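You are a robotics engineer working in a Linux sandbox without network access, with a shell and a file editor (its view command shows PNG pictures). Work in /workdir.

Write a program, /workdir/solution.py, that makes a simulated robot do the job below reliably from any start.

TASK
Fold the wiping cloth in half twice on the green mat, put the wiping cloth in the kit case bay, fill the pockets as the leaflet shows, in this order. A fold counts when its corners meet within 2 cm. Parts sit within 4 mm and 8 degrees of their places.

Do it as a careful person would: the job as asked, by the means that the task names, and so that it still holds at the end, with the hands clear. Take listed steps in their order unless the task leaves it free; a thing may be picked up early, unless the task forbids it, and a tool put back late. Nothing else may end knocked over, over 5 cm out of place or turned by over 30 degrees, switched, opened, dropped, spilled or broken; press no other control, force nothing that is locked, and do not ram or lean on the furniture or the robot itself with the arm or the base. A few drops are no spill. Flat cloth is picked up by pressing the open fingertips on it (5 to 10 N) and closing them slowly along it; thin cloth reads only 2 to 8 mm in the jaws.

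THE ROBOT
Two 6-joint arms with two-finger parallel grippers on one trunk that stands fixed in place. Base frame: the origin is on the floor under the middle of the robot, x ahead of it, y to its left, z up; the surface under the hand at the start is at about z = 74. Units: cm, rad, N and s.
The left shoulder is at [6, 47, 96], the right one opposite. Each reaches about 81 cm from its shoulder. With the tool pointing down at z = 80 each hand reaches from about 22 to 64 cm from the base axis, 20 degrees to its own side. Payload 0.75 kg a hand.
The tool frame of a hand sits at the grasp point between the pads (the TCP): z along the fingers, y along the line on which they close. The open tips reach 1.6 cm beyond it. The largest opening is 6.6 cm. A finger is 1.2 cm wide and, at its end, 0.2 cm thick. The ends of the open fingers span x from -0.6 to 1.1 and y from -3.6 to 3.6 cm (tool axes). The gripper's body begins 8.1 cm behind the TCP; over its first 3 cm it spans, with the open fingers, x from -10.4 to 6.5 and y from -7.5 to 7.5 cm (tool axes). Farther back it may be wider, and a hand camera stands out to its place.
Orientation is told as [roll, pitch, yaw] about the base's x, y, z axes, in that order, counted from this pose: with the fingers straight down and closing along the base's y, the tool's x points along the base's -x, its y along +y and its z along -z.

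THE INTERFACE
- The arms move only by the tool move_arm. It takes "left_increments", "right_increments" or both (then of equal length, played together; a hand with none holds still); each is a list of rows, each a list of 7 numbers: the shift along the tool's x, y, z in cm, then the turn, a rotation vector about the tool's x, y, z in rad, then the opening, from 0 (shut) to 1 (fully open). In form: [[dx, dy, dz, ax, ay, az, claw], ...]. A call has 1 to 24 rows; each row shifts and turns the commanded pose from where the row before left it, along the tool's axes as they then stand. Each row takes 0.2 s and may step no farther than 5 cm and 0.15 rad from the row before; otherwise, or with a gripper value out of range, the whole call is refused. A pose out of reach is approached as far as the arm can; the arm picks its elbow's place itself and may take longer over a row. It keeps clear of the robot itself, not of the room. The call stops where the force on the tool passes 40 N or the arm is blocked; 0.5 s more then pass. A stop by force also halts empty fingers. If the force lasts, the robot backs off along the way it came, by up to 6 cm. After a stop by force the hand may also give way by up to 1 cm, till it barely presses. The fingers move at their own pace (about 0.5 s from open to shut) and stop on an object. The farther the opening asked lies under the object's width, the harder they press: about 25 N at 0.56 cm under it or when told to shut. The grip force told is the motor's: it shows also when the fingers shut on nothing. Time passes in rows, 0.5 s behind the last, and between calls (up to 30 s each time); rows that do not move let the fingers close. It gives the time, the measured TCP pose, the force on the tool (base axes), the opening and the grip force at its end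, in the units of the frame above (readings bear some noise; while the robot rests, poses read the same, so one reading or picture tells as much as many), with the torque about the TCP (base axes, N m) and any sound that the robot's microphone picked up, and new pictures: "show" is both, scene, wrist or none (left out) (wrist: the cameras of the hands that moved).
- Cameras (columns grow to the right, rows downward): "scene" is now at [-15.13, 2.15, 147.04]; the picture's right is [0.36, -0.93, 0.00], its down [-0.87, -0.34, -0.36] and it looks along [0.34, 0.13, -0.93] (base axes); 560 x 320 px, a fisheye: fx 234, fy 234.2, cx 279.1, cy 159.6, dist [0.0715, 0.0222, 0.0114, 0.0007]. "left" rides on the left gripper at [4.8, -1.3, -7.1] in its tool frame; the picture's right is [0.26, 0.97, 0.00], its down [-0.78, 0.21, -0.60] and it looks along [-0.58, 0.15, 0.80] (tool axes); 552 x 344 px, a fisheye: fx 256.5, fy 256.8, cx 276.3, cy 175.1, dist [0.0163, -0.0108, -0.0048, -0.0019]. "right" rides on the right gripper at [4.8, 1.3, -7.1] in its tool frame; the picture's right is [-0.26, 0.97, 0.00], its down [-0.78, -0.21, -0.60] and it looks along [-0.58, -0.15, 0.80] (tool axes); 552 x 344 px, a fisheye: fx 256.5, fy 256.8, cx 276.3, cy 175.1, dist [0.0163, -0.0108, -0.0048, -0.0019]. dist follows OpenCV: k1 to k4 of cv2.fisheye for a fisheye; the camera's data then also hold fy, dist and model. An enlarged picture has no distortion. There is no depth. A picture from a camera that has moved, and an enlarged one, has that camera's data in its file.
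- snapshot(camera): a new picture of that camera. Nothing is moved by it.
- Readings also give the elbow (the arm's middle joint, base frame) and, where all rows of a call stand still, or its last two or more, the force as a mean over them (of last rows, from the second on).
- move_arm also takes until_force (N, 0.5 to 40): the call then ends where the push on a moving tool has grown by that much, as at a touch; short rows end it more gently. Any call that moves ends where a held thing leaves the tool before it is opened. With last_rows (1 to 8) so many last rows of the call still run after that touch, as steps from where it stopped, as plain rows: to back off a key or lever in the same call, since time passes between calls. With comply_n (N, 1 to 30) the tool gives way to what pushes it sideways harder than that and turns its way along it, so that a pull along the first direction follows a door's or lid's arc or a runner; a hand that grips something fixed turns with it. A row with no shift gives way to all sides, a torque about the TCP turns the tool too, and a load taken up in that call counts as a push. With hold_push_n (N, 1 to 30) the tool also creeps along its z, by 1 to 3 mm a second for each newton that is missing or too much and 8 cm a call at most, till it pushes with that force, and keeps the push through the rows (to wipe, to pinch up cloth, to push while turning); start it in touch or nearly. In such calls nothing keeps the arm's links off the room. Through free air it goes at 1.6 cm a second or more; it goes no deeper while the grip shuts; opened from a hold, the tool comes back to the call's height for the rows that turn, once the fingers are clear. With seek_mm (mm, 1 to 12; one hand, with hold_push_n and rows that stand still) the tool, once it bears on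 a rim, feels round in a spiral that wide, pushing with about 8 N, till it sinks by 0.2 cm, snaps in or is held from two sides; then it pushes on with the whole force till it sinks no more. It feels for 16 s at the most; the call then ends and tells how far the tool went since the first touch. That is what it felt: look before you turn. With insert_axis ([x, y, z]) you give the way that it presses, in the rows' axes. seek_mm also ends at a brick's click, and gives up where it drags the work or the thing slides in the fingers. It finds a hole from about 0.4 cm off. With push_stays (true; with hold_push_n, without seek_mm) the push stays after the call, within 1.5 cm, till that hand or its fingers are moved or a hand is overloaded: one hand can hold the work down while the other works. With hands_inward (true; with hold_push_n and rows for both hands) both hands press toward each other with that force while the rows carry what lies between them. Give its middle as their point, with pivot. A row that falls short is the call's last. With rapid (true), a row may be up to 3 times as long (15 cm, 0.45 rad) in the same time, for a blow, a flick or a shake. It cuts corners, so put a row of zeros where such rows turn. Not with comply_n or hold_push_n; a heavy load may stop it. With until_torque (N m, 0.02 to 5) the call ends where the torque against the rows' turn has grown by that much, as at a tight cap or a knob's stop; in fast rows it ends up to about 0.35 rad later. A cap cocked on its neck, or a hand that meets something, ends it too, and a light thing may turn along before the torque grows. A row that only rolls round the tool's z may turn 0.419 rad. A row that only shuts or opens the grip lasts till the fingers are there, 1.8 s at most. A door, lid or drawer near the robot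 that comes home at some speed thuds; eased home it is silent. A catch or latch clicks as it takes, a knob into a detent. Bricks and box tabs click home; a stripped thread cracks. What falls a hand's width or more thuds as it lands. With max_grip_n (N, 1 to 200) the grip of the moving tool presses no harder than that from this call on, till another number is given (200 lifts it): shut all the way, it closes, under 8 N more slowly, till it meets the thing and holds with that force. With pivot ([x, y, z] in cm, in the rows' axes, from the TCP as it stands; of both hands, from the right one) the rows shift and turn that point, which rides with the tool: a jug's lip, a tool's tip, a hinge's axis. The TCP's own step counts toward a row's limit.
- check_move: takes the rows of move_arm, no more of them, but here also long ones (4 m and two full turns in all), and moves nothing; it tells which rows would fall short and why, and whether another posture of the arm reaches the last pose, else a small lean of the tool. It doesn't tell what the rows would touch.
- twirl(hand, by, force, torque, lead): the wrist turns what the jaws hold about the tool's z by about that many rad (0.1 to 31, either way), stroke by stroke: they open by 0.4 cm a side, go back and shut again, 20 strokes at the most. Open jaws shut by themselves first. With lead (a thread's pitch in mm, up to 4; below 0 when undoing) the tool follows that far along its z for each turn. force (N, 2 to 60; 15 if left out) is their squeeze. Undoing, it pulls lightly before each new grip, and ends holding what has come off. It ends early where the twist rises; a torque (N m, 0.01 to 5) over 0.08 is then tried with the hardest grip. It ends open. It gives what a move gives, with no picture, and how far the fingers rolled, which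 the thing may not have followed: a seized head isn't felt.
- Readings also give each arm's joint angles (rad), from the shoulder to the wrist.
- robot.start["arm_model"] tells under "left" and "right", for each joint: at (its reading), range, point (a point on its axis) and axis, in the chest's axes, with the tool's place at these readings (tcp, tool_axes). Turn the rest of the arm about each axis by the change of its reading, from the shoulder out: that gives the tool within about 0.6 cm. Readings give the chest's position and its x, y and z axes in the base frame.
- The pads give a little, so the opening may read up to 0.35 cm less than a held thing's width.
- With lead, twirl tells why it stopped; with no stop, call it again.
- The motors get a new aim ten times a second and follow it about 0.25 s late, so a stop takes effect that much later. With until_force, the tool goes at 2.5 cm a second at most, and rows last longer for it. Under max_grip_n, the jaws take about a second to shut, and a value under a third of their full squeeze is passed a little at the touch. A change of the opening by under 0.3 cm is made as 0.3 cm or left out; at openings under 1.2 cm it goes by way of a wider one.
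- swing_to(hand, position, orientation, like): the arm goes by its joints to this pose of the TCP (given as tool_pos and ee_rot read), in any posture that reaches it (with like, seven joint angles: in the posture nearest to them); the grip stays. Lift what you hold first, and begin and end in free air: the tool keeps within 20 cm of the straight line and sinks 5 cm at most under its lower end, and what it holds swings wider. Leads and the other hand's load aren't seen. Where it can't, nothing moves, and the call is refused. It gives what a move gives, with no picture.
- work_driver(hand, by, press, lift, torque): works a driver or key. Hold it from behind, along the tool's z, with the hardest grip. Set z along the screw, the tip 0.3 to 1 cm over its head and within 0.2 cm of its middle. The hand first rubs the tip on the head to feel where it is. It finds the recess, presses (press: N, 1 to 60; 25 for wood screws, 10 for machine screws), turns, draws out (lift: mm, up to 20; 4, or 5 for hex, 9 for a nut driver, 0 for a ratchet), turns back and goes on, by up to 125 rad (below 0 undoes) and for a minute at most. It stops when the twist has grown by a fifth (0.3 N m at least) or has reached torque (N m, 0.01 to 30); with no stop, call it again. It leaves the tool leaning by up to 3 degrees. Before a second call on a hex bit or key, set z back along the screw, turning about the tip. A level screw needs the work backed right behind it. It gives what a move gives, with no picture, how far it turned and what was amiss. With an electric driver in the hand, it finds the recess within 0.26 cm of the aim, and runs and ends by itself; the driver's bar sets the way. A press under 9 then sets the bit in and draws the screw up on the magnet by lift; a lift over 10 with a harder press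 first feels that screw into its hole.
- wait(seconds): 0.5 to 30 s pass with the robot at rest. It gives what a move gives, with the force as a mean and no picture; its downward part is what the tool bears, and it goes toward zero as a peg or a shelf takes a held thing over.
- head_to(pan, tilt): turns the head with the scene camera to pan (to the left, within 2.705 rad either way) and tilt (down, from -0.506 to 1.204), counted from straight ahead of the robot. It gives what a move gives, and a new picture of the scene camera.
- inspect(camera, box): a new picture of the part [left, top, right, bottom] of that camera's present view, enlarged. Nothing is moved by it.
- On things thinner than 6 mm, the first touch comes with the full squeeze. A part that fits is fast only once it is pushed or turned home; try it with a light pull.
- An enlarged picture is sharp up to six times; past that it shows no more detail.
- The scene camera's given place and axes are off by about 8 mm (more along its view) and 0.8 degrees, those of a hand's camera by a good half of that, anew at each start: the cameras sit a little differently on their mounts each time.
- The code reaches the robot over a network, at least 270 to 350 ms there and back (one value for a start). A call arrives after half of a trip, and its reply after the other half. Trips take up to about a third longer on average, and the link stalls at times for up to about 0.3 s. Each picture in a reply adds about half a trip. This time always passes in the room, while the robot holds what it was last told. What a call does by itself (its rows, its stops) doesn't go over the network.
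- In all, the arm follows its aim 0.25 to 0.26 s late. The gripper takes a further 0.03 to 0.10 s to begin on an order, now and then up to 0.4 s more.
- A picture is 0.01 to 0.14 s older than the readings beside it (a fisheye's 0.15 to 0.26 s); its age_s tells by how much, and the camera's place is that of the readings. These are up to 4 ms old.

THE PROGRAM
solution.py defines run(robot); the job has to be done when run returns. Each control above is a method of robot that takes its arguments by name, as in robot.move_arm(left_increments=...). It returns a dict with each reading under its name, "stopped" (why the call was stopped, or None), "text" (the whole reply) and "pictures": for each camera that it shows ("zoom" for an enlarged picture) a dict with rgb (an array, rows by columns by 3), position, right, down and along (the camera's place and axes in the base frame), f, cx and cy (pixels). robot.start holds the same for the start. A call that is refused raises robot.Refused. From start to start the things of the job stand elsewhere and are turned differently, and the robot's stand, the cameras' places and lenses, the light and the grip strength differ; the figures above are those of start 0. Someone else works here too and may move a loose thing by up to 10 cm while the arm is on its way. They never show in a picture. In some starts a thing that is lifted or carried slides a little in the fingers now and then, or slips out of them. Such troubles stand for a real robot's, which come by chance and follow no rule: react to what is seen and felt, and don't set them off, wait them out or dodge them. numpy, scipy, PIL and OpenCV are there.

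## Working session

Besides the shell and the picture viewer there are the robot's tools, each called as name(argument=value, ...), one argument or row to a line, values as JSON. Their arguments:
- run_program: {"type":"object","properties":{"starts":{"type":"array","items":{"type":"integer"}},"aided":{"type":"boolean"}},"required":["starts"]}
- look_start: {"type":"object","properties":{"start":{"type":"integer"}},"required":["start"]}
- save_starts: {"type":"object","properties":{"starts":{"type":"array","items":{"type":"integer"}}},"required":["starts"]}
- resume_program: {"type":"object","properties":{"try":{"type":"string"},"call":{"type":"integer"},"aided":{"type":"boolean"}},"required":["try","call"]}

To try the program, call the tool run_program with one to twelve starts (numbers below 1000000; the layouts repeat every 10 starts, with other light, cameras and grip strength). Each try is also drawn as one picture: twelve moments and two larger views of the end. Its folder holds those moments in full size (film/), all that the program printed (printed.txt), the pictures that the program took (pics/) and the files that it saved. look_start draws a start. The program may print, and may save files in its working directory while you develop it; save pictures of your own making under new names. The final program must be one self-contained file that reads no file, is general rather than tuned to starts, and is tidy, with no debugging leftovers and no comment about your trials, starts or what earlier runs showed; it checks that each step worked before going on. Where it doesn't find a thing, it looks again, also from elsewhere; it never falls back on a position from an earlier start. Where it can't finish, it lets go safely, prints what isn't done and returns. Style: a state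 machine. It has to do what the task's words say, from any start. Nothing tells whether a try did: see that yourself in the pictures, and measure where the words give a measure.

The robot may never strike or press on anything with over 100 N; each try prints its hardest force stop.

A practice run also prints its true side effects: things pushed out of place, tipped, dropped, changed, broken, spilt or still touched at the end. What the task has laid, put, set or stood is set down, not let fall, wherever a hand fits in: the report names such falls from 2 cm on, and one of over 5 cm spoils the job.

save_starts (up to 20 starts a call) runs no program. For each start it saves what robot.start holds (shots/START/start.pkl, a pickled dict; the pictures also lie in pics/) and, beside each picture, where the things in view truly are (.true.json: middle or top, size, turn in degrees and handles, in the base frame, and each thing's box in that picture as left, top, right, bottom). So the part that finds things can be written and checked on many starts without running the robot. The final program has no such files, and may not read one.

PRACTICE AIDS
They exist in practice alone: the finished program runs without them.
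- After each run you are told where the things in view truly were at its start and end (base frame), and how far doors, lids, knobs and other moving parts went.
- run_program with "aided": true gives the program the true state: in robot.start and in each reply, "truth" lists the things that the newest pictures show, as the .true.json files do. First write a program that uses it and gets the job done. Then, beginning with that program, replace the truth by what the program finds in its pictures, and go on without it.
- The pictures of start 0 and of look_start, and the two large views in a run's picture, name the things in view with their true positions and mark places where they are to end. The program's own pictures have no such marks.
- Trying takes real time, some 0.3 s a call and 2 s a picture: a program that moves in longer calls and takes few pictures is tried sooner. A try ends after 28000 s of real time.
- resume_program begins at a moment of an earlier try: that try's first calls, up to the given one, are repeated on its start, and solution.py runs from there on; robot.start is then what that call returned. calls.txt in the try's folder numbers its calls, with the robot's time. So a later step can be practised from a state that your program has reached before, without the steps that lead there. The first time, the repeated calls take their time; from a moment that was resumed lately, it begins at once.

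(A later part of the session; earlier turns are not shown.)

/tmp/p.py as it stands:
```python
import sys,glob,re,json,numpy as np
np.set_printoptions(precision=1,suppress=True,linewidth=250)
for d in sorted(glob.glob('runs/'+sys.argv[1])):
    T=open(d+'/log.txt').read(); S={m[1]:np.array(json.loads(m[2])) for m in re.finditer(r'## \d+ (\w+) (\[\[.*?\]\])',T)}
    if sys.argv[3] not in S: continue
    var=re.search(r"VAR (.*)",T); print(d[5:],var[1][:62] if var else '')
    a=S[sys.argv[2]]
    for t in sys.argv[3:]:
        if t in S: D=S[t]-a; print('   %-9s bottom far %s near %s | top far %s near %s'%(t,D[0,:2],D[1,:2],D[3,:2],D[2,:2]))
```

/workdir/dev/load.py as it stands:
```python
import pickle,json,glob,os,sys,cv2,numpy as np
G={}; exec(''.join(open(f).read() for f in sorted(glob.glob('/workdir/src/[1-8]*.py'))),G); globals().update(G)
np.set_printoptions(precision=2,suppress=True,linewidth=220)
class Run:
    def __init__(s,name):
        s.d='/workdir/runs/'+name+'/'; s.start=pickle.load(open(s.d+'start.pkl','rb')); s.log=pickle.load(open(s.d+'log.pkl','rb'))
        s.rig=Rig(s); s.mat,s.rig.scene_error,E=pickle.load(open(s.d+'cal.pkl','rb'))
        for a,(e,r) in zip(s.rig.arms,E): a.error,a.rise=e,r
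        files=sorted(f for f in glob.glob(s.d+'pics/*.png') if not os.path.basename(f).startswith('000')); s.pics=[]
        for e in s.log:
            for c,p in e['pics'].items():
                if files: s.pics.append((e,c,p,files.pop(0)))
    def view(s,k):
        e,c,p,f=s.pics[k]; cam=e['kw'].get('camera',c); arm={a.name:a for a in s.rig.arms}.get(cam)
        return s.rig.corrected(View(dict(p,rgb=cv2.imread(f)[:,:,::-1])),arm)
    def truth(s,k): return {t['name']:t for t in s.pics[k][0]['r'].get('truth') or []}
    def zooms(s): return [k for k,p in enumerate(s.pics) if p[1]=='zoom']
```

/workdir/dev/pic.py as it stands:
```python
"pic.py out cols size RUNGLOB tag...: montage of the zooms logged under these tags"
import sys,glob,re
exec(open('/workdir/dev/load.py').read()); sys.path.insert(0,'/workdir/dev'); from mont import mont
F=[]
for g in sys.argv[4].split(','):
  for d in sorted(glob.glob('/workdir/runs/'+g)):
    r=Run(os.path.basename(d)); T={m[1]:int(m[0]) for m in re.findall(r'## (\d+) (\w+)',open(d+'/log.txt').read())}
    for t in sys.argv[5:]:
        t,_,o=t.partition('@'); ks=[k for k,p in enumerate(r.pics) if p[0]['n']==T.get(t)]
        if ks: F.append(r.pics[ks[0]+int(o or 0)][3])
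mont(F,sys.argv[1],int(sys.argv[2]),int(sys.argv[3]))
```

run_program(
  starts=[1,12,23,30,45,56,67,78,89,92,101,113],
  aided=true,
)

```text
start 1: the program ran to its end; ended at 259 s after 129 calls; force stops 0; side effects: none; picture: runs/034_start1/film.png
truly, at the start (base frame, cm): wiping cloth middle [48.6, -0.1, 74.1], its own corners [[30.6, 15.3, 74.1], [33.2, -16.9, 74.1], [65.5, -14.9, 74.1], [62.9, 17.3, 74.1]], 100% lying open; green mat top [48.5, 0.0, 74.0], turned -90.0 degrees; kit case bay top [41.4, -34.6, 74.4], turned -110.0 degrees; kit case middle [46.9, -36.6, 76.0], turned -110.0 degrees; air duster can middle [58.2, 45.7, 78.8], turned 67.0 degrees; swab tube middle [27.6, 26.1, 78.2], turned 11.0 degrees; solvent bottle middle [38.5, 38.1, 78.2], turned -166.0 degrees; grease stick middle [49.1, 36.4, 77.7], turned -159.0 degrees; wipes box middle [48.0, 29.0, 76.9], turned 17.0 degrees; ferrule cleaner middle [68.4, 27.1, 78.0], turned -70.0 degrees; eye loupe middle [55.3, 38.1, 76.5], turned -148.0 degrees; dust cap pot middle [63.0, 27.1, 76.5], turned -57.0 degrees
truly, at the end (base frame, cm): wiping cloth middle [39.5, -37.1, 75.1], its own corners [[48.4, -28.7, 74.5], [46.3, -28.3, 74.5], [49.0, -42.1, 76.1], [51.3, -36.2, 74.7]], 32% lying open; green mat top [48.5, 0.0, 74.0], turned -90.0 degrees; kit case bay top [41.4, -34.6, 74.4], turned -110.0 degrees; kit case middle [46.9, -36.6, 76.0], turned -110.0 degrees; air duster can middle [58.2, 45.7, 78.8], turned 67.0 degrees; swab tube middle [27.6, 26.1, 78.2], turned 11.0 degrees; solvent bottle middle [38.5, 38.1, 78.2], turned -166.0 degrees; grease stick middle [49.1, 36.4, 77.7], turned -159.0 degrees; wipes box middle [48.0, 29.0, 76.9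], turned 17.0 degrees; ferrule cleaner middle [68.4, 27.1, 78.0], turned -70.0 degrees; eye loupe middle [55.3, 38.1, 76.5], turned -148.0 degrees; dust cap pot middle [63.0, 27.1, 76.5], turned -57.0 degrees; black coax jumper middle [34.1, -59.0, 74.3]; black coax plug middle [42.7, -56.6, 74.7], turned 86.0 degrees; black coax plug middle [42.7, -61.4, 74.7], turned 85.0 degrees; yellow coax plug middle [50.3, -56.6, 74.7], turned -93.0 degrees

start 12: the program ran to its end; ended at 56 s after 30 calls; force stops 0; side effects: kit cloth is still touched; picture: runs/034_start12/film.png
truly, at the start (base frame, cm): wiping cloth middle [46.5, 2.5, 74.1], its own corners [[28.0, 17.2, 74.1], [31.8, -14.9, 74.1], [63.9, -11.6, 74.1], [60.1, 20.4, 74.1]], 100% lying open; green mat top [48.5, 0.0, 74.0], turned -90.0 degrees; kit case bay top [45.9, -32.7, 74.4], turned -87.0 degrees; kit case middle [51.8, -32.4, 76.0], turned -87.0 degrees; air duster can middle [33.8, 42.9, 78.8], turned 108.0 degrees; swab tube middle [44.9, 26.8, 78.2], turned 20.0 degrees; solvent bottle middle [50.8, 31.5, 78.2], turned 27.0 degrees; grease stick middle [67.6, 42.3, 77.7], turned 81.0 degrees; wipes box middle [47.7, 41.4, 76.9], turned -134.0 degrees; ferrule cleaner middle [68.7, 27.5, 78.0], turned 110.0 degrees; eye loupe middle [54.2, 44.1, 76.5], turned -32.0 degrees; dust cap pot middle [31.1, 31.9, 76.5], turned -146.0 degrees
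truly, at the end (base frame, cm): wiping cloth middle [46.3, 4.3, 74.6], its own corners [[30.0, 19.0, 74.1], [33.0, -13.3, 74.1], [64.5, -7.7, 74.1], [54.7, 23.0, 74.1]], 94% lying open; green mat top [48.5, 0.0, 74.0], turned -90.0 degrees; kit case bay top [45.9, -32.7, 74.4], turned -87.0 degrees; kit case middle [51.8, -32.4, 76.0], turned -87.0 degrees; air duster can middle [33.8, 42.9, 78.8], turned 108.0 degrees; swab tube middle [44.9, 26.8, 78.2], turned 20.0 degrees; solvent bottle middle [50.8, 31.5, 78.2], turned 27.0 degrees; wipes box middle [47.7, 41.4, 76.9], turned -134.0 degrees; ferrule cleaner middle [68.7, 27.5, 78.0], turned 110.0 degrees; eye loupe middle [54.2, 44.1, 76.5], turned -32.0 degrees; dust cap pot middle [31.1, 31.9, 76.5], turned -146.0 degrees; leaflet middle [81.1, -18.3, 87.3], turned -93.0 degrees

start 23: the program ran to its end; ended at 256 s after 129 calls; force stops 0; side effects: none; picture: runs/034_start23/film.png
truly, at the start (base frame, cm): wiping cloth middle [39.8, 6.1, 74.1], its own corners [[24.3, 23.9, 74.1], [22.4, -8.4, 74.1], [54.5, -10.9, 74.1], [56.5, 21.3, 74.1]], 100% lying open; green mat top [43.5, 5.0, 74.0], turned -90.0 degrees; kit case bay top [40.2, -36.2, 74.4], turned -89.0 degrees; kit case middle [46.1, -36.2, 76.0], turned -89.0 degrees; air duster can middle [51.9, 37.9, 78.8], turned -20.0 degrees; swab tube middle [30.0, 34.2, 78.2], turned 108.0 degrees; solvent bottle middle [65.4, 30.3, 78.2], turned 106.0 degrees; grease stick middle [59.5, 32.1, 77.7], turned -95.0 degrees; wipes box middle [35.9, 50.6, 76.9], turned -119.0 degrees; ferrule cleaner middle [23.8, 36.1, 78.0], turned 35.0 degrees; eye loupe middle [42.4, 40.3, 76.5], turned 45.0 degrees; dust cap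 pot middle [68.0, 43.3, 76.5], turned 7.0 degrees
truly, at the end (base frame, cm): wiping cloth middle [41.3, -38.5, 74.9], its own corners [[47.9, -27.6, 74.5], [48.2, -31.3, 74.7], [48.1, -31.4, 74.5], [49.5, -31.3, 74.5]], 31% lying open; green mat top [43.5, 5.0, 74.0], turned -90.0 degrees; kit case bay top [40.2, -36.2, 74.4], turned -89.0 degrees; kit case middle [46.1, -36.2, 76.0], turned -89.0 degrees; air duster can middle [51.9, 37.9, 78.8], turned -20.0 degrees; swab tube middle [30.0, 34.2, 78.2], turned 108.0 degrees; solvent bottle middle [65.4, 30.3, 78.2], turned 106.0 degrees; grease stick middle [59.5, 32.1, 77.7], turned -95.0 degrees; wipes box middle [35.9, 50.6, 76.9], turned -119.0 degrees; ferrule cleaner middle [23.8, 36.1, 78.0], turned 35.0 degrees; eye loupe middle [42.4, 40.3, 76.5], turned 45.0 degrees; dust cap pot middle [68.0, 43.3, 76.5], turned 7.0 degrees; black coax jumper middle [29.1, -54.0, 74.3]; black coax plug middle [37.7, -56.4, 74.7], turned 85.0 degrees; black coax plug middle [37.7, -51.6, 74.7], turned 86.0 degrees; yellow coax plug middle [45.3, -56.4, 74.7], turned -91.0 degrees

start 30: the program ran to its end; ended at 272 s after 129 calls; force stops 0; side effects: none; picture: runs/034_start30/film.png
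truly, at the start (base frame, cm): wiping cloth middle [48.6, 9.9, 74.1], its own corners [[30.6, 25.3, 74.1], [33.3, -6.9, 74.1], [65.5, -4.9, 74.1], [62.9, 27.3, 74.1]], 100% lying open; green mat top [48.5, 10.0, 74.0], turned -90.0 degrees; kit case bay top [52.5, -25.8, 74.4], turned 86.0 degrees; kit case middle [46.6, -25.3, 76.0], turned 86.0 degrees; air duster can middle [72.6, 31.2, 78.8], turned -16.0 degrees; swab tube middle [32.3, 37.9, 78.2], turned -21.0 degrees; solvent bottle middle [58.7, 54.7, 78.2], turned -72.0 degrees; grease stick middle [49.1, 57.6, 77.7], turned 135.0 degrees; wipes box middle [37.7, 56.0, 76.9], turned -66.0 degrees; ferrule cleaner middle [59.5, 42.1, 78.0], turned 2.0 degrees; eye loupe middle [31.7, 58.3, 76.5], turned 137.0 degrees; dust cap pot middle [51.2, 33.6, 76.5], turned 147.0 degrees
truly, at the end (base frame, cm): wiping cloth middle [52.1, -23.5, 76.2], its own corners [[59.1, -10.4, 75.7], [47.1, -11.0, 78.7], [62.2, -27.8, 74.8], [58.5, -21.3, 74.5]], 38% lying open; green mat top [48.5, 10.0, 74.0], turned -90.0 degrees; kit case bay top [52.5, -25.8, 74.4], turned 86.0 degrees; kit case middle [46.6, -25.3, 76.0], turned 86.0 degrees; air duster can middle [72.6, 31.2, 78.8], turned -16.0 degrees; swab tube middle [32.3, 37.9, 78.2], turned -21.0 degrees; solvent bottle middle [58.7, 54.7, 78.2], turned -72.0 degrees; grease stick middle [49.1, 57.6, 77.7], turned 135.0 degrees; wipes box middle [37.7, 56.0, 76.9], turned -66.0 degrees; ferrule cleaner middle [59.5, 42.1, 78.0], turned 2.0 degrees; eye loupe middle [31.7, 58.3, 76.5], turned 137.0 degrees; dust cap pot middle [51.2, 33.6, 76.5], turned 147.0 degrees; black coax jumper middle [34.1, -49.0, 74.3]; black coax plug middle [42.7, -51.4, 74.7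], turned 85.0 degrees; black coax plug middle [42.7, -46.6, 74.7], turned 86.0 degrees; aerial board middle [40.0, -75.0, 76.1], turned -90.0 degrees

start 45: the program ran to its end; ended at 264 s after 128 calls; force stops 0; side effects: none; picture: runs/034_start45/film.png
truly, at the start (base frame, cm): wiping cloth middle [51.0, 3.8, 74.1], its own corners [[34.1, 20.3, 74.1], [34.7, -12.0, 74.1], [67.0, -12.1, 74.1], [66.5, 20.2, 74.1]], 100% lying open; green mat top [48.5, 0.0, 74.0], turned -90.0 degrees; kit case bay top [45.5, -30.7, 74.4], turned -175.0 degrees; kit case middle [46.0, -36.6, 76.0], turned -175.0 degrees; air duster can middle [63.5, 35.5, 78.8], turned 47.0 degrees; swab tube middle [46.2, 27.2, 78.2], turned -122.0 degrees; solvent bottle middle [68.9, 28.1, 78.2], turned 156.0 degrees; grease stick middle [70.5, 36.6, 77.7], turned -84.0 degrees; wipes box middle [50.7, 36.4, 76.9], turned 174.0 degrees; ferrule cleaner middle [32.8, 40.3, 78.0], turned -67.0 degrees; eye loupe middle [73.7, 21.3, 76.5], turned -116.0 degrees; dust cap pot middle [35.2, 29.7, 76.5], turned 148.0 degrees
truly, at the end (base frame, cm): wiping cloth middle [44.6, -35.8, 75.2], its own corners [[49.1, -24.3, 74.5], [51.8, -28.9, 74.5], [54.2, -30.5, 74.7], [51.6, -28.4, 74.6]], 28% lying open; green mat top [48.5, 0.0, 74.0], turned -90.0 degrees; kit case bay top [45.3, -32.5, 74.4], turned -175.0 degrees; kit case middle [45.8, -38.3, 76.0], turned -175.0 degrees; air duster can middle [63.5, 35.5, 78.8], turned 47.0 degrees; swab tube middle [46.2, 27.2, 78.2], turned -122.0 degrees; solvent bottle middle [68.9, 28.1, 78.2], turned 156.0 degrees; grease stick middle [70.5, 36.6, 77.7], turned -84.0 degrees; wipes box middle [50.7, 36.4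, 76.9], turned 174.0 degrees; ferrule cleaner middle [32.8, 40.3, 78.0], turned -67.0 degrees; eye loupe middle [73.7, 21.3, 76.5], turned -116.0 degrees; dust cap pot middle [35.2, 29.7, 76.5], turned 148.0 degrees; black coax jumper middle [34.1, -59.0, 74.3]; black coax plug middle [42.7, -56.6, 74.7], turned 86.0 degrees; black coax plug middle [42.7, -61.4, 74.7], turned 85.0 degrees; yellow coax plug middle [50.3, -56.6, 74.7], turned -93.0 degrees

start 56: the program ran to its end; ended at 257 s after 129 calls; force stops 0; side effects: none; picture: runs/034_start56/film.png
truly, at the start (base frame, cm): wiping cloth middle [43.2, 8.7, 74.1], its own corners [[24.7, 23.4, 74.1], [28.5, -8.7, 74.1], [60.6, -5.4, 74.1], [56.8, 26.6, 74.1]], 100% lying open; green mat top [43.5, 5.0, 74.0], turned -90.0 degrees; kit case bay top [38.0, -32.7, 74.4], turned -91.0 degrees; kit case middle [43.9, -32.8, 76.0], turned -91.0 degrees; air duster can middle [29.5, 54.3, 78.8], turned -9.0 degrees; swab tube middle [46.1, 38.1, 78.2], turned -157.0 degrees; solvent bottle middle [63.3, 42.7, 78.2], turned -18.0 degrees; grease stick middle [50.5, 29.3, 77.7], turned -138.0 degrees; wipes box middle [54.1, 36.0, 76.9], turned -44.0 degrees; ferrule cleaner middle [27.6, 43.0, 78.0], turned -79.0 degrees; eye loupe middle [36.3, 33.0, 76.5], turned 168.0 degrees; dust cap pot middle [27.9, 32.9, 76.5], turned 120.0 degrees; leaflet middle [72.6, -17.7, 87.3], turned -90.0 degrees
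truly, at the end (base frame, cm): wiping cloth middle [38.3, -35.1, 75.5], its own corners [[45.3, -24.3, 74.5], [44.5, -30.6, 74.5], [45.8, -31.9, 74.5], [46.9, -28.4, 74.5]], 27% lying open; green mat top [43.5, 5.0, 74.0], turned -90.0 degrees; kit case bay top [38.0, -32.7, 74.4], turned -91.0 degrees; kit case middle [43.9, -32.8, 76.0], turned -91.0 degrees; air duster can middle [29.5, 54.3, 78.8], turned -9.0 degrees; swab tube middle [46.1, 38.1, 78.2], turned -157.0 degrees; solvent bottle middle [63.3, 42.7, 78.2], turned -18.0 degrees; grease stick middle [50.5, 29.3, 77.7], turned -138.0 degrees; wipes box middle [54.1, 36.0, 76.9], turned -44.0 degrees; ferrule cleaner middle [27.6, 43.0, 78.0], turned -79.0 degrees; eye loupe middle [36.3, 33.0, 76.5], turned 168.0 degrees; dust cap pot middle [27.9, 32.9, 76.5], turned 120.0 degrees; black coax jumper middle [29.1, -54.0, 74.3]; black coax plug middle [37.7, -56.4, 74.7], turned 85.0 degrees; black coax plug middle [37.7, -51.6, 74.7], turned 86.0 degrees; yellow coax plug middle [45.3, -56.4, 74.7], turned -91.0 degrees

start 67: the program ran to its end; ended at 263 s after 130 calls; force stops 0; side effects: none; picture: runs/034_start67/film.png
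truly, at the start (base frame, cm): wiping cloth middle [43.6, 4.9, 74.1], its own corners [[25.6, 20.3, 74.1], [28.3, -11.9, 74.1], [60.5, -9.9, 74.1], [57.9, 22.3, 74.1]], 100% lying open; green mat top [43.5, 5.0, 74.0], turned -90.0 degrees; kit case bay top [32.6, -28.9, 74.4], turned -83.0 degrees; kit case middle [38.4, -28.1, 76.0], turned -83.0 degrees; air duster can middle [67.7, 31.7, 78.8], turned 178.0 degrees; swab tube middle [55.0, 39.2, 78.2], turned 94.0 degrees; solvent bottle middle [62.0, 41.6, 78.2], turned -97.0 degrees; grease stick middle [45.6, 43.5, 77.7], turned -135.0 degrees; wipes box middle [23.9, 32.2, 76.9], turned 119.0 degrees; ferrule cleaner middle [22.7, 38.9, 78.0], turned 66.0 degrees; eye loupe middle [36.2, 40.8, 76.5], turned 111.0 degrees; dust cap pot middle [40.4, 29.4, 76.5], turned 153.0 degrees
truly, at the end (base frame, cm): wiping cloth middle [33.1, -31.9, 75.1], its own corners [[38.5, -21.4, 74.5], [40.3, -24.7, 74.9], [41.0, -25.5, 74.5], [39.3, -23.0, 74.8]], 27% lying open; green mat top [43.5, 5.0, 74.0], turned -90.0 degrees; kit case bay top [32.6, -28.9, 74.4], turned -83.0 degrees; kit case middle [38.4, -28.1, 76.0], turned -83.0 degrees; air duster can middle [67.7, 31.7, 78.8], turned 178.0 degrees; swab tube middle [55.0, 39.2, 78.2], turned 94.0 degrees; solvent bottle middle [62.0, 41.6, 78.2], turned -97.0 degrees; grease stick middle [45.6, 43.5, 77.7], turned -135.0 degrees; wipes box middle [23.9, 32.2, 76.9], turned 119.0 degrees; ferrule cleaner middle [22.7, 38.9, 78.0], turned 66.0 degrees; eye loupe middle [36.2, 40.8, 76.5], turned 111.0 degrees; dust cap pot middle [40.4, 29.4, 76.5], turned 153.0 degrees; black coax jumper middle [29.1, -54.0, 74.3]; black coax plug middle [37.7, -56.4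, 74.7], turned 85.0 degrees; black coax plug middle [37.7, -51.6, 74.7], turned 86.0 degrees; yellow coax plug middle [45.3, -56.4, 74.7], turned -91.0 degrees

start 78: the program ran to its end; ended at 268 s after 129 calls; force stops 0; side effects: none; picture: runs/034_start78/film.png
truly, at the start (base frame, cm): wiping cloth middle [48.6, -0.1, 74.1], its own corners [[30.6, 15.3, 74.1], [33.2, -16.9, 74.1], [65.5, -14.9, 74.1], [62.9, 17.3, 74.1]], 100% lying open; green mat top [48.5, 0.0, 74.0], turned -90.0 degrees; kit case bay top [41.8, -32.9, 74.4], turned -96.0 degrees; kit case middle [47.6, -33.5, 76.0], turned -96.0 degrees; air duster can middle [44.8, 29.6, 78.8], turned 157.0 degrees; swab tube middle [57.2, 37.9, 78.2], turned 38.0 degrees; solvent bottle middle [71.9, 23.8, 78.2], turned -29.0 degrees; grease stick middle [65.0, 27.0, 77.7], turned -102.0 degrees; wipes box middle [45.1, 46.9, 76.9], turned 16.0 degrees; ferrule cleaner middle [29.2, 33.0, 78.0], turned -178.0 degrees; eye loupe middle [36.5, 38.9, 76.5], turned -155.0 degrees; dust cap pot middle [30.0, 27.2, 76.5], turned 41.0 degrees
truly, at the end (base frame, cm): wiping cloth middle [40.3, -36.6, 75.5], its own corners [[49.8, -28.5, 74.5], [47.5, -36.5, 74.5], [44.8, -33.2, 75.1], [49.4, -28.8, 74.7]], 27% lying open; green mat top [48.5, 0.0, 74.0], turned -90.0 degrees; kit case bay top [41.5, -33.3, 74.4], turned -96.0 degrees; kit case middle [47.4, -33.9, 76.0], turned -96.0 degrees; air duster can middle [44.8, 29.6, 78.8], turned 157.0 degrees; swab tube middle [57.2, 37.9, 78.2], turned 38.0 degrees; solvent bottle middle [71.9, 23.8, 78.2], turned -29.0 degrees; grease stick middle [65.0, 27.0, 77.7], turned -102.0 degrees; wipes box middle [45.1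, 46.9, 76.9], turned 16.0 degrees; ferrule cleaner middle [29.2, 33.0, 78.0], turned -178.0 degrees; eye loupe middle [36.5, 38.9, 76.5], turned -155.0 degrees; dust cap pot middle [30.0, 27.2, 76.5], turned 41.0 degrees; black coax jumper middle [34.1, -59.0, 74.3]; black coax plug middle [42.7, -56.6, 74.7], turned 86.0 degrees; black coax plug middle [42.7, -61.4, 74.7], turned 85.0 degrees; yellow coax plug middle [50.3, -56.6, 74.7], turned -93.0 degrees

start 89: the program ran to its end; ended at 259 s after 129 calls; force stops 0; side effects: none; picture: runs/034_start89/film.png
truly, at the start (base frame, cm): wiping cloth middle [44.6, -0.9, 74.1], its own corners [[30.2, 17.8, 74.1], [26.3, -14.3, 74.1], [58.3, -18.8, 74.1], [62.2, 13.3, 74.1]], 100% lying open; green mat top [48.5, 0.0, 74.0], turned -90.0 degrees; kit case bay top [42.6, -38.0, 74.4], turned -76.0 degrees; kit case middle [48.4, -36.5, 76.0], turned -76.0 degrees; air duster can middle [40.0, 27.9, 78.8], turned 179.0 degrees; swab tube middle [34.0, 39.7, 78.2], turned -139.0 degrees; solvent bottle middle [31.2, 33.3, 78.2], turned 16.0 degrees; grease stick middle [50.8, 37.9, 77.7], turned -91.0 degrees; wipes box middle [58.6, 46.1, 76.9], turned -178.0 degrees; ferrule cleaner middle [54.2, 30.2, 78.0], turned -49.0 degrees; eye loupe middle [75.5, 21.2, 76.5], turned -29.0 degrees; dust cap pot middle [40.5, 35.8, 76.5], turned -48.0 degrees
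truly, at the end (base frame, cm): wiping cloth middle [41.3, -41.3, 75.0], its own corners [[47.2, -30.6, 74.5], [47.9, -33.9, 74.7], [48.4, -33.7, 74.5], [47.3, -32.7, 74.9]], 28% lying open; green mat top [48.5, 0.0, 74.0], turned -90.0 degrees; kit case bay top [42.6, -38.0, 74.4], turned -76.0 degrees; kit case middle [48.4, -36.5, 76.0], turned -76.0 degrees; air duster can middle [40.0, 27.9, 78.8], turned 179.0 degrees; swab tube middle [34.0, 39.7, 78.2], turned -139.0 degrees; solvent bottle middle [31.2, 33.3, 78.2], turned 16.0 degrees; grease stick middle [50.8, 37.9, 77.7], turned -91.0 degrees; wipes box middle [58.6, 46.1, 76.9], turned -178.0 degrees; ferrule cleaner middle [54.2, 30.2, 78.0], turned -49.0 degrees; eye loupe middle [75.5, 21.2, 76.5], turned -29.0 degrees; dust cap pot middle [40.5, 35.8, 76.5], turned -48.0 degrees; black coax jumper middle [34.1, -59.0, 74.3]; black coax plug middle [42.7, -56.6, 74.7], turned 86.0 degrees; black coax plug middle [42.7, -61.4, 74.7], turned 85.0 degrees; yellow coax plug middle [50.3, -56.6, 74.7], turned -93.0 degrees

start 92: the program ran to its end; ended at 172 s after 78 calls; force stops 0; side effects: none; picture: runs/034_start92/film.png
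truly, at the start (base frame, cm): wiping cloth middle [46.5, 2.5, 74.1], its own corners [[28.0, 17.2, 74.1], [31.8, -14.9, 74.1], [63.9, -11.7, 74.1], [60.1, 20.4, 74.1]], 100% lying open; green mat top [48.5, 0.0, 74.0], turned -90.0 degrees; kit case bay top [45.9, -32.8, 74.4], turned -87.0 degrees; kit case middle [51.8, -32.4, 76.0], turned -87.0 degrees; air duster can middle [33.8, 42.9, 78.8], turned 108.0 degrees; swab tube middle [44.9, 26.8, 78.2], turned 20.0 degrees; solvent bottle middle [50.8, 31.5, 78.2], turned 27.0 degrees; grease stick middle [67.7, 42.3, 77.7], turned 81.0 degrees; wipes box middle [47.7, 41.3, 76.9], turned -134.0 degrees; ferrule cleaner middle [68.7, 27.5, 78.0], turned 110.0 degrees; eye loupe middle [54.2, 44.1, 76.5], turned -32.0 degrees; dust cap pot middle [31.2, 31.9, 76.5], turned -146.0 degrees
truly, at the end (base frame, cm): wiping cloth middle [42.5, 6.5, 75.0], its own corners [[55.1, 10.7, 74.1], [46.1, 12.0, 74.3], [48.0, -3.9, 74.1], [51.4, -0.9, 74.1]], 34% lying open; green mat top [48.5, 0.0, 74.0], turned -90.0 degrees; kit case bay top [45.9, -32.8, 74.4], turned -87.0 degrees; kit case middle [51.8, -32.4, 76.0], turned -87.0 degrees; air duster can middle [33.8, 42.9, 78.8], turned 108.0 degrees; swab tube middle [44.9, 26.8, 78.2], turned 20.0 degrees; solvent bottle middle [50.8, 31.5, 78.2], turned 27.0 degrees; grease stick middle [67.7, 42.3, 77.7], turned 81.0 degrees; wipes box middle [47.7, 41.3, 76.9], turned -134.0 degrees; ferrule cleaner middle [68.7, 27.5, 78.0], turned 110.0 degrees; dust cap pot middle [31.2, 31.9, 76.5], turned -146.0 degrees; black coax plug middle [42.7, -56.6, 74.7], turned 86.0 degrees; black coax jumper middle [34.1, -59.0, 74.3]; yellow coax plug middle [50.3, -56.6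, 74.7], turned -93.0 degrees; black coax plug middle [42.7, -61.4, 74.7], turned 85.0 degrees; yellow coax plug middle [50.3, -61.4, 74.7], turned -91.0 degrees

start 101: the program ran to its end; ended at 256 s after 125 calls; force stops 0; side effects: none; picture: runs/034_start101/film.png
truly, at the start (base frame, cm): wiping cloth middle [48.6, -0.1, 74.1], its own corners [[30.6, 15.3, 74.1], [33.2, -16.9, 74.1], [65.5, -14.9, 74.1], [62.9, 17.3, 74.1]], 100% lying open; green mat top [48.5, 0.0, 74.0], turned -90.0 degrees; kit case bay top [41.4, -34.6, 74.4], turned -110.0 degrees; kit case middle [46.9, -36.6, 76.0], turned -110.0 degrees; air duster can middle [58.2, 45.7, 78.8], turned 67.0 degrees; swab tube middle [27.6, 26.1, 78.2], turned 11.0 degrees; solvent bottle middle [38.5, 38.1, 78.2], turned -166.0 degrees; grease stick middle [49.1, 36.4, 77.7], turned -159.0 degrees; wipes box middle [48.0, 29.0, 76.9], turned 17.0 degrees; ferrule cleaner middle [68.4, 27.1, 78.0], turned -70.0 degrees; eye loupe middle [55.3, 38.1, 76.5], turned -148.0 degrees; dust cap pot middle [63.0, 27.1, 76.5], turned -57.0 degrees
truly, at the end (base frame, cm): wiping cloth middle [39.5, -37.6, 75.0], its own corners [[49.8, -31.6, 74.5], [48.9, -34.2, 74.7], [49.2, -34.1, 74.5], [49.8, -33.7, 74.7]], 28% lying open; green mat top [48.5, 0.0, 74.0], turned -90.0 degrees; kit case bay top [41.4, -34.6, 74.4], turned -110.0 degrees; kit case middle [46.9, -36.6, 76.0], turned -110.0 degrees; air duster can middle [58.2, 45.7, 78.8], turned 67.0 degrees; swab tube middle [27.6, 26.1, 78.2], turned 11.0 degrees; solvent bottle middle [38.5, 38.1, 78.2], turned -166.0 degrees; grease stick middle [49.1, 36.4, 77.7], turned -159.0 degrees; wipes box middle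 [48.0, 29.0, 76.9], turned 17.0 degrees; ferrule cleaner middle [68.4, 27.1, 78.0], turned -70.0 degrees; eye loupe middle [55.3, 38.1, 76.5], turned -148.0 degrees; dust cap pot middle [63.0, 27.1, 76.5], turned -57.0 degrees; black coax jumper middle [34.1, -59.0, 74.3]; black coax plug middle [42.7, -56.6, 74.7], turned 86.0 degrees; black coax plug middle [42.7, -61.4, 74.7], turned 85.0 degrees; yellow coax plug middle [50.3, -56.6, 74.7], turned -93.0 degrees

start 113: the program ran to its end; ended at 257 s after 124 calls; force stops 0; side effects: none; picture: runs/034_start113/film.png
truly, at the start (base frame, cm): wiping cloth middle [39.8, 6.1, 74.1], its own corners [[24.3, 23.9, 74.1], [22.4, -8.4, 74.1], [54.5, -10.9, 74.1], [56.5, 21.3, 74.1]], 100% lying open; green mat top [43.5, 5.0, 74.0], turned -90.0 degrees; kit case bay top [40.2, -36.2, 74.4], turned -89.0 degrees; kit case middle [46.1, -36.2, 76.0], turned -89.0 degrees; air duster can middle [51.9, 37.9, 78.8], turned -20.0 degrees; swab tube middle [30.0, 34.2, 78.2], turned 108.0 degrees; solvent bottle middle [65.4, 30.3, 78.2], turned 106.0 degrees; grease stick middle [59.5, 32.1, 77.7], turned -95.0 degrees; wipes box middle [35.9, 50.6, 76.9], turned -119.0 degrees; ferrule cleaner middle [23.8, 36.1, 78.0], turned 35.0 degrees; eye loupe middle [42.4, 40.3, 76.5], turned 45.0 degrees; dust cap pot middle [68.0, 43.3, 76.5], turned 7.0 degrees
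truly, at the end (base frame, cm): wiping cloth middle [40.7, -39.8, 75.8], its own corners [[49.2, -33.3, 74.5], [47.6, -34.5, 74.9], [45.9, -39.2, 74.5], [48.4, -33.6, 76.0]], 22% lying open; green mat top [43.5, 5.0, 74.0], turned -90.0 degrees; kit case bay top [40.2, -36.2, 74.4], turned -89.0 degrees; kit case middle [46.1, -36.2, 76.0], turned -89.0 degrees; air duster can middle [51.9, 37.9, 78.8], turned -20.0 degrees; swab tube middle [30.0, 34.2, 78.2], turned 108.0 degrees; solvent bottle middle [65.4, 30.3, 78.2], turned 106.0 degrees; grease stick middle [59.5, 32.1, 77.7], turned -95.0 degrees; wipes box middle [35.9, 50.6, 76.9], turned -119.0 degrees; ferrule cleaner middle [23.8, 36.1, 78.0], turned 35.0 degrees; eye loupe middle [42.4, 40.3, 76.5], turned 45.0 degrees; dust cap pot middle [68.0, 43.3, 76.5], turned 7.0 degrees; black coax jumper middle [29.1, -54.0, 74.3]; black coax plug middle [37.7, -56.4, 74.7], turned 85.0 degrees; black coax plug middle [37.7, -51.6, 74.7], turned 86.0 degrees; yellow coax plug middle [45.3, -56.4, 74.7], turned -91.0 degrees
```

```bash
cd /workdir; for k in 1 23 30 45 56 67 78 89 92 101 113; do echo == $k; grep -E "VAR|^ruck|tips|MISS2|MISS1" runs/034_start$k/log.txt | cut -c1-170; done; python3 /tmp/p.py '034_*' turned ruck0 ruck1 ruck2 pinched; python3 dev/pic.py view/a.png 7 280 '034_start1,034_start23,034_start45,034_start56,034_start67,034_start89,034_start101' ruck0 ruck1 ruck2 pinched hang laid fold2
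```

```text
== 1
VAR {'span': 4.3, 'base': 2.9, 'op2': 5.8, 'fr': 4, 'f2': 6, 'first': 0, 'pin': 5, 'under': 2.8, 'saw': 0, 'ramp': 1.05, 'down': 3, 'hang3': 0}
tips [ 0.37 -0.63 74.31] [ 0.39  0.45 74.48] length 31.874136023613527
MISS1 [ 1.5 -0.6] [ 3.  -0.7]
MISS1 [-0.5 -1.5] [-0.4 -2.9] len 32.2 32.1 -0.04
ruck0 [array([ 4.4, -0.5, 74.5]), array([-4.5,  0.4, 74.8])]
ruck1 [array([ 3.8, -0.4, 74.5]), array([-3.4,  0.5, 74.8])]
tips [ 0.17 -0.09 74.35] [ 0.18  0.2  74.56] length 30.19934674062243
MISS2 [[4.4, 3.6, 0.1], [1.5, 7.1, 0.2], [-5.7, -6.3, 0.2], [-0.4, -4.5, 0.2]] pairs [ 9.4 15.2  4.5  5.6] diag [14.1 11.8] xy 15.2
== 23
VAR {'span': 4.3, 'base': 2.2, 'op2': 4.6, 'fr': 4, 'f2': 6, 'first': 0, 'pin': 5, 'under': 2.8, 'saw': 0, 'ramp': 1.05, 'down': 3, 'hang3': 0}
tips [ 0.45 -0.4  74.42] [ 0.21  0.53 74.64] length 32.023519613418756
MISS1 [ 0.4 -1.1] [-0.2 -0.6]
MISS1 [-1.  -0.5] [-1.   0.1] len 31.6 31.6 0.02
ruck0 [array([ 4.3, -0.6, 74.7]), array([-4.2,  0.4, 74.8])]
ruck1 [array([ 3. , -0.5, 74.7]), array([-2.3,  0.6, 74.8])]
tips [-0.03 -0.27 74.57] [-0.    0.22 74.76] length 29.120165639726643
MISS2 [[2.7, 0.9, 0.1], [-0.7, 0.0, 0.3], [-1.3, 0.3, 0.1], [-0.6, -1.3, 0.1]] pairs [4.  0.7 3.5 1.7] diag [4.  1.3] xy 4.0
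== 30
VAR {'span': 4.3, 'base': 2.9, 'op2': 5.8, 'fr': 7, 'f2': 6, 'first': 0, 'pin': 5, 'under': 2.8, 'saw': 0, 'ramp': 1.05, 'down': 3, 'hang3': 1}
tips [ 0.28 -0.1  74.37] [ 0.34  0.45 74.57] length 31.861741689427728
MISS1 [ 0.1 -0.8] [ 0.4 -0.7]
MISS1 [-0.9 -0.2] [-0.7 -0.4] len 31.8 31.6 -0.04
ruck0 [array([ 4.4, -0.6, 74.6]), array([-4. ,  0.9, 74.6])]
ruck1 [array([ 3.7, -0.6, 74.6]), array([-3.1,  1.2, 74.6])]
tips [ 0.19 -0.   74.45] [ 0.04  0.32 74.5 ] length 30.897069043135133
MISS2 [[3.6, 1.8, 0.1], [-0.8, -0.4, 0.1], [-4.4, -2.9, 0.2], [1.7, 1.4, 0.2]] pairs [1.9 4.4 4.9 7.5] diag [9.3 3.1] xy 9.3
== 45
VAR {'span': 6.3, 'base': 4.2, 'op2': 6.6, 'fr': 7, 'f2': 6, 'first': 0, 'pin': 5, 'under': 2.8, 'saw': 0, 'ramp': 1.05, 'down': 3, 'hang3': 0}
tips [ 0.4  -0.27 74.41] [ 0.13  0.34 74.4 ] length 31.875977377169438
MISS1 [ 0.4 -0.6] [ 0.6 -0.6]
MISS1 [-0.8 -0.5] [-0.5 -0.6] len 31.9 31.6 -0.02
ruck0 [array([ 6.3, -0.4, 74.7]), array([-6.2,  0.8, 74.5])]
ruck1 [array([ 5.1, -0.3, 74.7]), array([-4.5,  1.2, 74.5])]
tips [ 0.   -0.1  74.54] [-0.01  0.25 74.48] length 28.652579684336416
MISS2 [[2.9, 2.5, 0.1], [-0.5, -0.4, 0.1], [-1.4, -1.6, 0.2], [-1.1, -0.5, 0.4]] pairs [5.  1.5 4.5 1.2] diag [5.9 0.7] xy 5.9
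== 56
VAR {'span': 4.3, 'base': 2.2, 'op2': 4.6, 'fr': 7, 'f2': 6, 'first': 0, 'pin': 5, 'under': 2.8, 'saw': 0, 'ramp': 1.05, 'down': 3, 'hang3': 1}
tips [ 0.31 -0.18 74.17] [ 0.4   0.3  74.42] length 32.003332571216724
MISS1 [ 0.2 -0.9] [ 0.2 -0.7]
MISS1 [-0.9 -0.3] [-0.8 -0.2] len 31.3 31.2 0.03
ruck0 [array([ 4.5, -0.6, 74.4]), array([-4. ,  0.4, 74.6])]
ruck1 [array([ 3.4, -0.5, 74.4]), array([-2.2,  0.8, 74.6])]
tips [ 0.1  -0.11 74.27] [ 0.02  0.19 74.51] length 29.779706617074957
MISS2 [[2.8, 1.4, 0.1], [-0.9, 0.1, 0.3], [-1.2, -1.0, 0.1], [-0.7, -0.6, 0.3]] pairs [3.9 1.2 3.8 0.7] diag [4.7 0.7] xy 4.7
== 67
VAR {'span': 4.3, 'base': 2.9, 'op2': 5.8, 'fr': 10, 'f2': 6, 'first': 0, 'pin': 5, 'under': 2.8, 'saw': 0, 'ramp': 1.05, 'down': 3, 'hang3': 0}
tips [ 0.3  -0.16 74.21] [ 0.1   0.22 74.29] length 31.995847618951547
MISS1 [ 0.2 -0.8] [ 0.3 -0.7]
MISS1 [-0.9 -0.3] [-0.8 -0.4] len 31.5 31.4 -0.01
ruck0 [array([ 4.7, -0.9, 74.4]), array([-4. ,  1. , 74.5])]
ruck1 [array([ 4.4, -0.8, 74.4]), array([-2.9,  1.4, 74.5])]
tips [ 0.18 -0.11 74.3 ] [ 0.01  0.34 74.46] length 31.06905254830776
MISS2 [[2.4, 1.0, 0.1], [-0.9, -0.6, 0.1], [-2.1, -0.5, 0.1], [0.6, 0.0, 0.2]] pairs [2.1 1.2 3.7 2.7] diag [4.7 1.6] xy 4.7
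== 78
VAR {'span': 6.3, 'base': 4.2, 'op2': 6.6, 'fr': 10, 'f2': 6, 'first': 0, 'pin': 5, 'under': 2.8, 'saw': 0, 'ramp': 1.05, 'down': 3, 'hang3': 1}
tips [ 0.14 -0.17 74.41] [ 0.42  0.62 74.52] length 31.710247609230247
MISS1 [-0.1 -0.9] [ 1.2 -0.5]
MISS1 [-0.8  0. ] [-0.7 -1.1] len 31.8 31.7 -0.02
ruck0 [array([ 6.7, -0.8, 74.6]), array([-6.3,  0.8, 74.6])]
ruck1 [array([ 5.9, -0.6, 74.6]), array([-4.5,  1. , 74.6])]
tips [ 0.37 -0.62 74.49] [ 0.43  0.6  74.58] length 29.042560721603145
MISS2 [[3.1, 2.6, 0.1], [-2.2, -2.1, 0.2], [-2.5, -2.2, 0.1], [1.7, 1.6, 0.1]] pairs [1.7 0.3 7.1 5.7] diag [7.4 5.4] xy 7.4
== 89
VAR {'span': 4.3, 'base': 2.2, 'op2': 4.6, 'fr': 10, 'f2': 6, 'first': 0, 'pin': 5, 'under': 2.8, 'saw': 0, 'ramp': 1.05, 'down': 3, 'hang3': 0}
tips [ 0.26 -0.01 74.57] [ 0.32  0.17 74.45] length 31.778880173043216
MISS1 [ 0.1 -0.7] [ 0.5 -0.5]
MISS1 [-0.7 -0.2] [-0.6 -0.5] len 31.6 31.5 0.03
ruck0 [array([ 4.5, -0.8, 74.8]), array([-4.1,  0.8, 74.6])]
ruck1 [array([ 3.6, -0.7, 74.8]), array([-2.6,  1.3, 74.6])]
tips [ 0.16 -0.16 74.66] [ 0.12  0.27 74.58] length 29.783461580589048
MISS2 [[2.4, 1.1, 0.1], [-1.1, 0.0, 0.3], [-1.6, -1.1, 0.2], [0.4, 0.0, 0.2]] pairs [2.3 1.2 3.7 2.3] diag [4.6 1.5] xy 4.6
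== 92
VAR {'span': 0, 'op2': 4.4, 'f2': 7, 'first': 4, 'pin': 5, 'under': 2.8, 'saw': 0, 'ramp': 1.05, 'down': 3, 'hang3': 1}
tips [ 0.5  -0.41 74.28] [ 0.14  0.13 74.38] length 31.875844287711452
MISS1 [ 0.1 -0.8] [ 0.3 -0.7]
MISS1 [-0.9 -0.3] [-0.8 -0.2] len 32.0 31.9 -0.02
tips [-0.76  0.23 77.26] [ 0.2   0.45 74.51] length 31.87963807086105
MISS2 [[5.0, 6.2, 0.1], [-4.0, 7.5, 0.3], [-2.1, -8.4, 0.1], [1.2, -5.4, 0.1]] pairs [12.2 16.   9.1  4.5] diag [16.2 13.9] xy 16.2
== 101
VAR {'span': 0, 'op2': 6.4, 'f2': 7, 'first': 4, 'pin': 5, 'under': 2.8, 'saw': 0, 'ramp': 1.05, 'down': 3, 'hang3': 0}
tips [ 0.23 -0.34 74.34] [ 0.2   0.27 74.33] length 31.87410090935992
MISS1 [ 0.2 -0.7] [ 0.3 -0.6]
MISS1 [-0.8 -0.2] [-0.7 -0.2] len 31.6 31.5 0.0
tips [-0.51 -0.04 77.49] [ 0.05  0.28 74.5 ] length 31.813066936921054
MISS2 [[2.1, 0.5, 0.1], [-0.7, 0.2, 0.2], [-1.1, -0.3, 0.1], [-0.3, -0.5, 0.2]] pairs [2.6 0.6 2.8 0.8] diag [3.3 0.8] xy 3.3
== 113
VAR {'span': 0, 'op2': 6.4, 'f2': 7, 'first': 6, 'pin': 5, 'under': 2.8, 'saw': 0, 'ramp': 1.05, 'down': 3, 'hang3': 1}
tips [-0.01 -0.04 74.4 ] [-0.    0.12 74.6 ] length 31.927942966951782
MISS1 [ 0.3 -0.9] [ 0.4 -0.7]
MISS1 [-0.9 -0.3] [-0.9 -0.5] len 31.5 31.5 0.0
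tips [-0.67  0.32 79.29] [ 0.26  0.3  74.66] length 31.96404097461468
MISS2 [[1.9, -0.7, 0.1], [1.0, 1.4, 0.1], [-0.9, -0.6, 0.3], [-1.9, -0.1, 0.6]] pairs [3.9 2.8 2.3 1.2] diag [2.8 3.3] xy 3.8
034_start1 {'span': 4.3, 'base': 2.9, 'op2': 5.8, 'fr': 4, 'f2': 6, 'firs
   ruck0     bottom far [0.1 0. ] near [0.  0.1] | top far [ 0.1 -0.1] near [0. 0.]
   ruck1     bottom far [-0.4 -0.1] near [1.  0.2] | top far [-0.4 -0.1] near [1.  0.1]
   ruck2     bottom far [-0.9  0.1] near [ 0.8 -0.7] | top far [-0.9  0. ] near [ 1.  -0.8]
   pinched   bottom far [-0.9  3.1] near [ 2.4 -0.7] | top far [-2.2  1.8] near [ 3.2 -0.9]
034_start23 {'span': 4.3, 'base': 2.2, 'op2': 4.6, 'fr': 4, 'f2': 6, 'firs
   ruck0     bottom far [0.1 0. ] near [0. 0.] | top far [0.1 0. ] near [0. 0.]
   ruck1     bottom far [-1.2 -0.3] near [1.6 0.5] | top far [-1.3 -0.2] near [1.7 0.6]
   ruck2     bottom far [-1.4  0.2] near [1.1 0.2] | top far [-1.4  0.2] near [1.2 0.3]
   pinched   bottom far [-1.4  0.5] near [1.9 0.8] | top far [-3.4 -0.5] near [2.7 0.5]
034_start30 {'span': 4.3, 'base': 2.9, 'op2': 5.8, 'fr': 7, 'f2': 6, 'firs
   ruck0     bottom far [ 0.1 -0.5] near [0.  0.5] | top far [ 0.1 -0.5] near [0.  0.5]
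   ruck1     bottom far [-0.6 -0.8] near [0.3 1.5] | top far [-0.6 -0.8] near [0.3 1.6]
   ruck2     bottom far [-0.5 -0.5] near [-0.1  0.5] | top far [-0.5 -0.6] near [-0.2  0.6]
   pinched   bottom far [-1.7 -0.2] near [2.1 0. ] | top far [-2.1 -0.4] near [2.3 0. ]
034_start45 {'span': 6.3, 'base': 4.2, 'op2': 6.6, 'fr': 7, 'f2': 6, 'firs
   ruck0     bottom far [ 0.  -0.1] near [0.  0.3] | top far [ 0.1 -0.1] near [-0.1  0.4]
   ruck1     bottom far [-1.2 -0.2] near [1.2 1.1] | top far [-1.2 -0.2] near [1.1 1.2]
   ruck2     bottom far [-1.4  1. ] near [0.6 0.5] | top far [-1.3  1. ] near [0.5 0.6]
   pinched   bottom far [-1.1  2.8] near [ 2.9 -0.2] | top far [-3.5  2. ] near [ 2.8 -0.2]
034_start56 {'span': 4.3, 'base': 2.2, 'op2': 4.6, 'fr': 7, 'f2': 6, 'firs
   ruck0     bottom far [ 0.5 -0.2] near [-0.1  0.4] | top far [ 0.4 -0.2] near [0.  0.4]
   ruck1     bottom far [-1.  -1.1] near [1.2 1.3] | top far [-1.1 -1. ] near [1.3 1.4]
   ruck2     bottom far [-1.8 -0.6] near [0.7 0.4] | top far [-1.8 -0.6] near [0.7 0.4]
   pinched   bottom far [-1.8  0. ] near [ 2.6 -0.6] | top far [-3.3 -0.3] near [ 3.3 -1. ]
034_start67 {'span': 4.3, 'base': 2.9, 'op2': 5.8, 'fr': 10, 'f2': 6, 'fir
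   ruck0     bottom far [ 0.1 -0.7] near [-0.2  0.9] | top far [ 0.1 -0.7] near [-0.2  1.1]
   ruck1     bottom far [-0.2 -0.9] near [0.2 2.1] | top far [-0.3 -0.9] near [0.3 2.3]
   ruck2     bottom far [-1.3 -0.8] near [0.2 0.1] | top far [-1.3 -0.7] near [0.2 0.2]
   pinched   bottom far [-1.5  0.5] near [2.  0.2] | top far [-2.1  0.3] near [2.3 0.3]
034_start78 {'span': 6.3, 'base': 4.2, 'op2': 6.6, 'fr': 10, 'f2': 6, 'fir
   ruck0     bottom far [ 0.3 -0.6] near [0.  0.2] | top far [ 0.1 -0.6] near [-0.1  0.3]
   ruck1     bottom far [-0.7 -0.7] near [1.  1.1] | top far [-0.8 -0.7] near [0.9 1.2]
   ruck2     bottom far [-2.4 -0.7] near [ 1.6 -1.3] | top far [-2.5 -0.6] near [ 1.7 -1.3]
   pinched   bottom far [-2.8  0.2] near [ 4.8 -1.7] | top far [-3.   0.2] near [ 5.3 -1.5]
034_start89 {'span': 4.3, 'base': 2.2, 'op2': 4.6, 'fr': 10, 'f2': 6, 'fir
   ruck0     bottom far [ 0.2 -0.5] near [-0.1  0.6] | top far [ 0.2 -0.5] near [-0.1  0.7]
   ruck1     bottom far [-1. -1.] near [0.8 1.8] | top far [-1. -1.] near [0.8 1.9]
   ruck2     bottom far [-1.8 -0.3] near [0.2 0.6] | top far [-1.8 -0.3] near [0.2 0.6]
   pinched   bottom far [-1.7  1.1] near [1.8 0.5] | top far [-2.5  0.7] near [2.2 0.5]
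```

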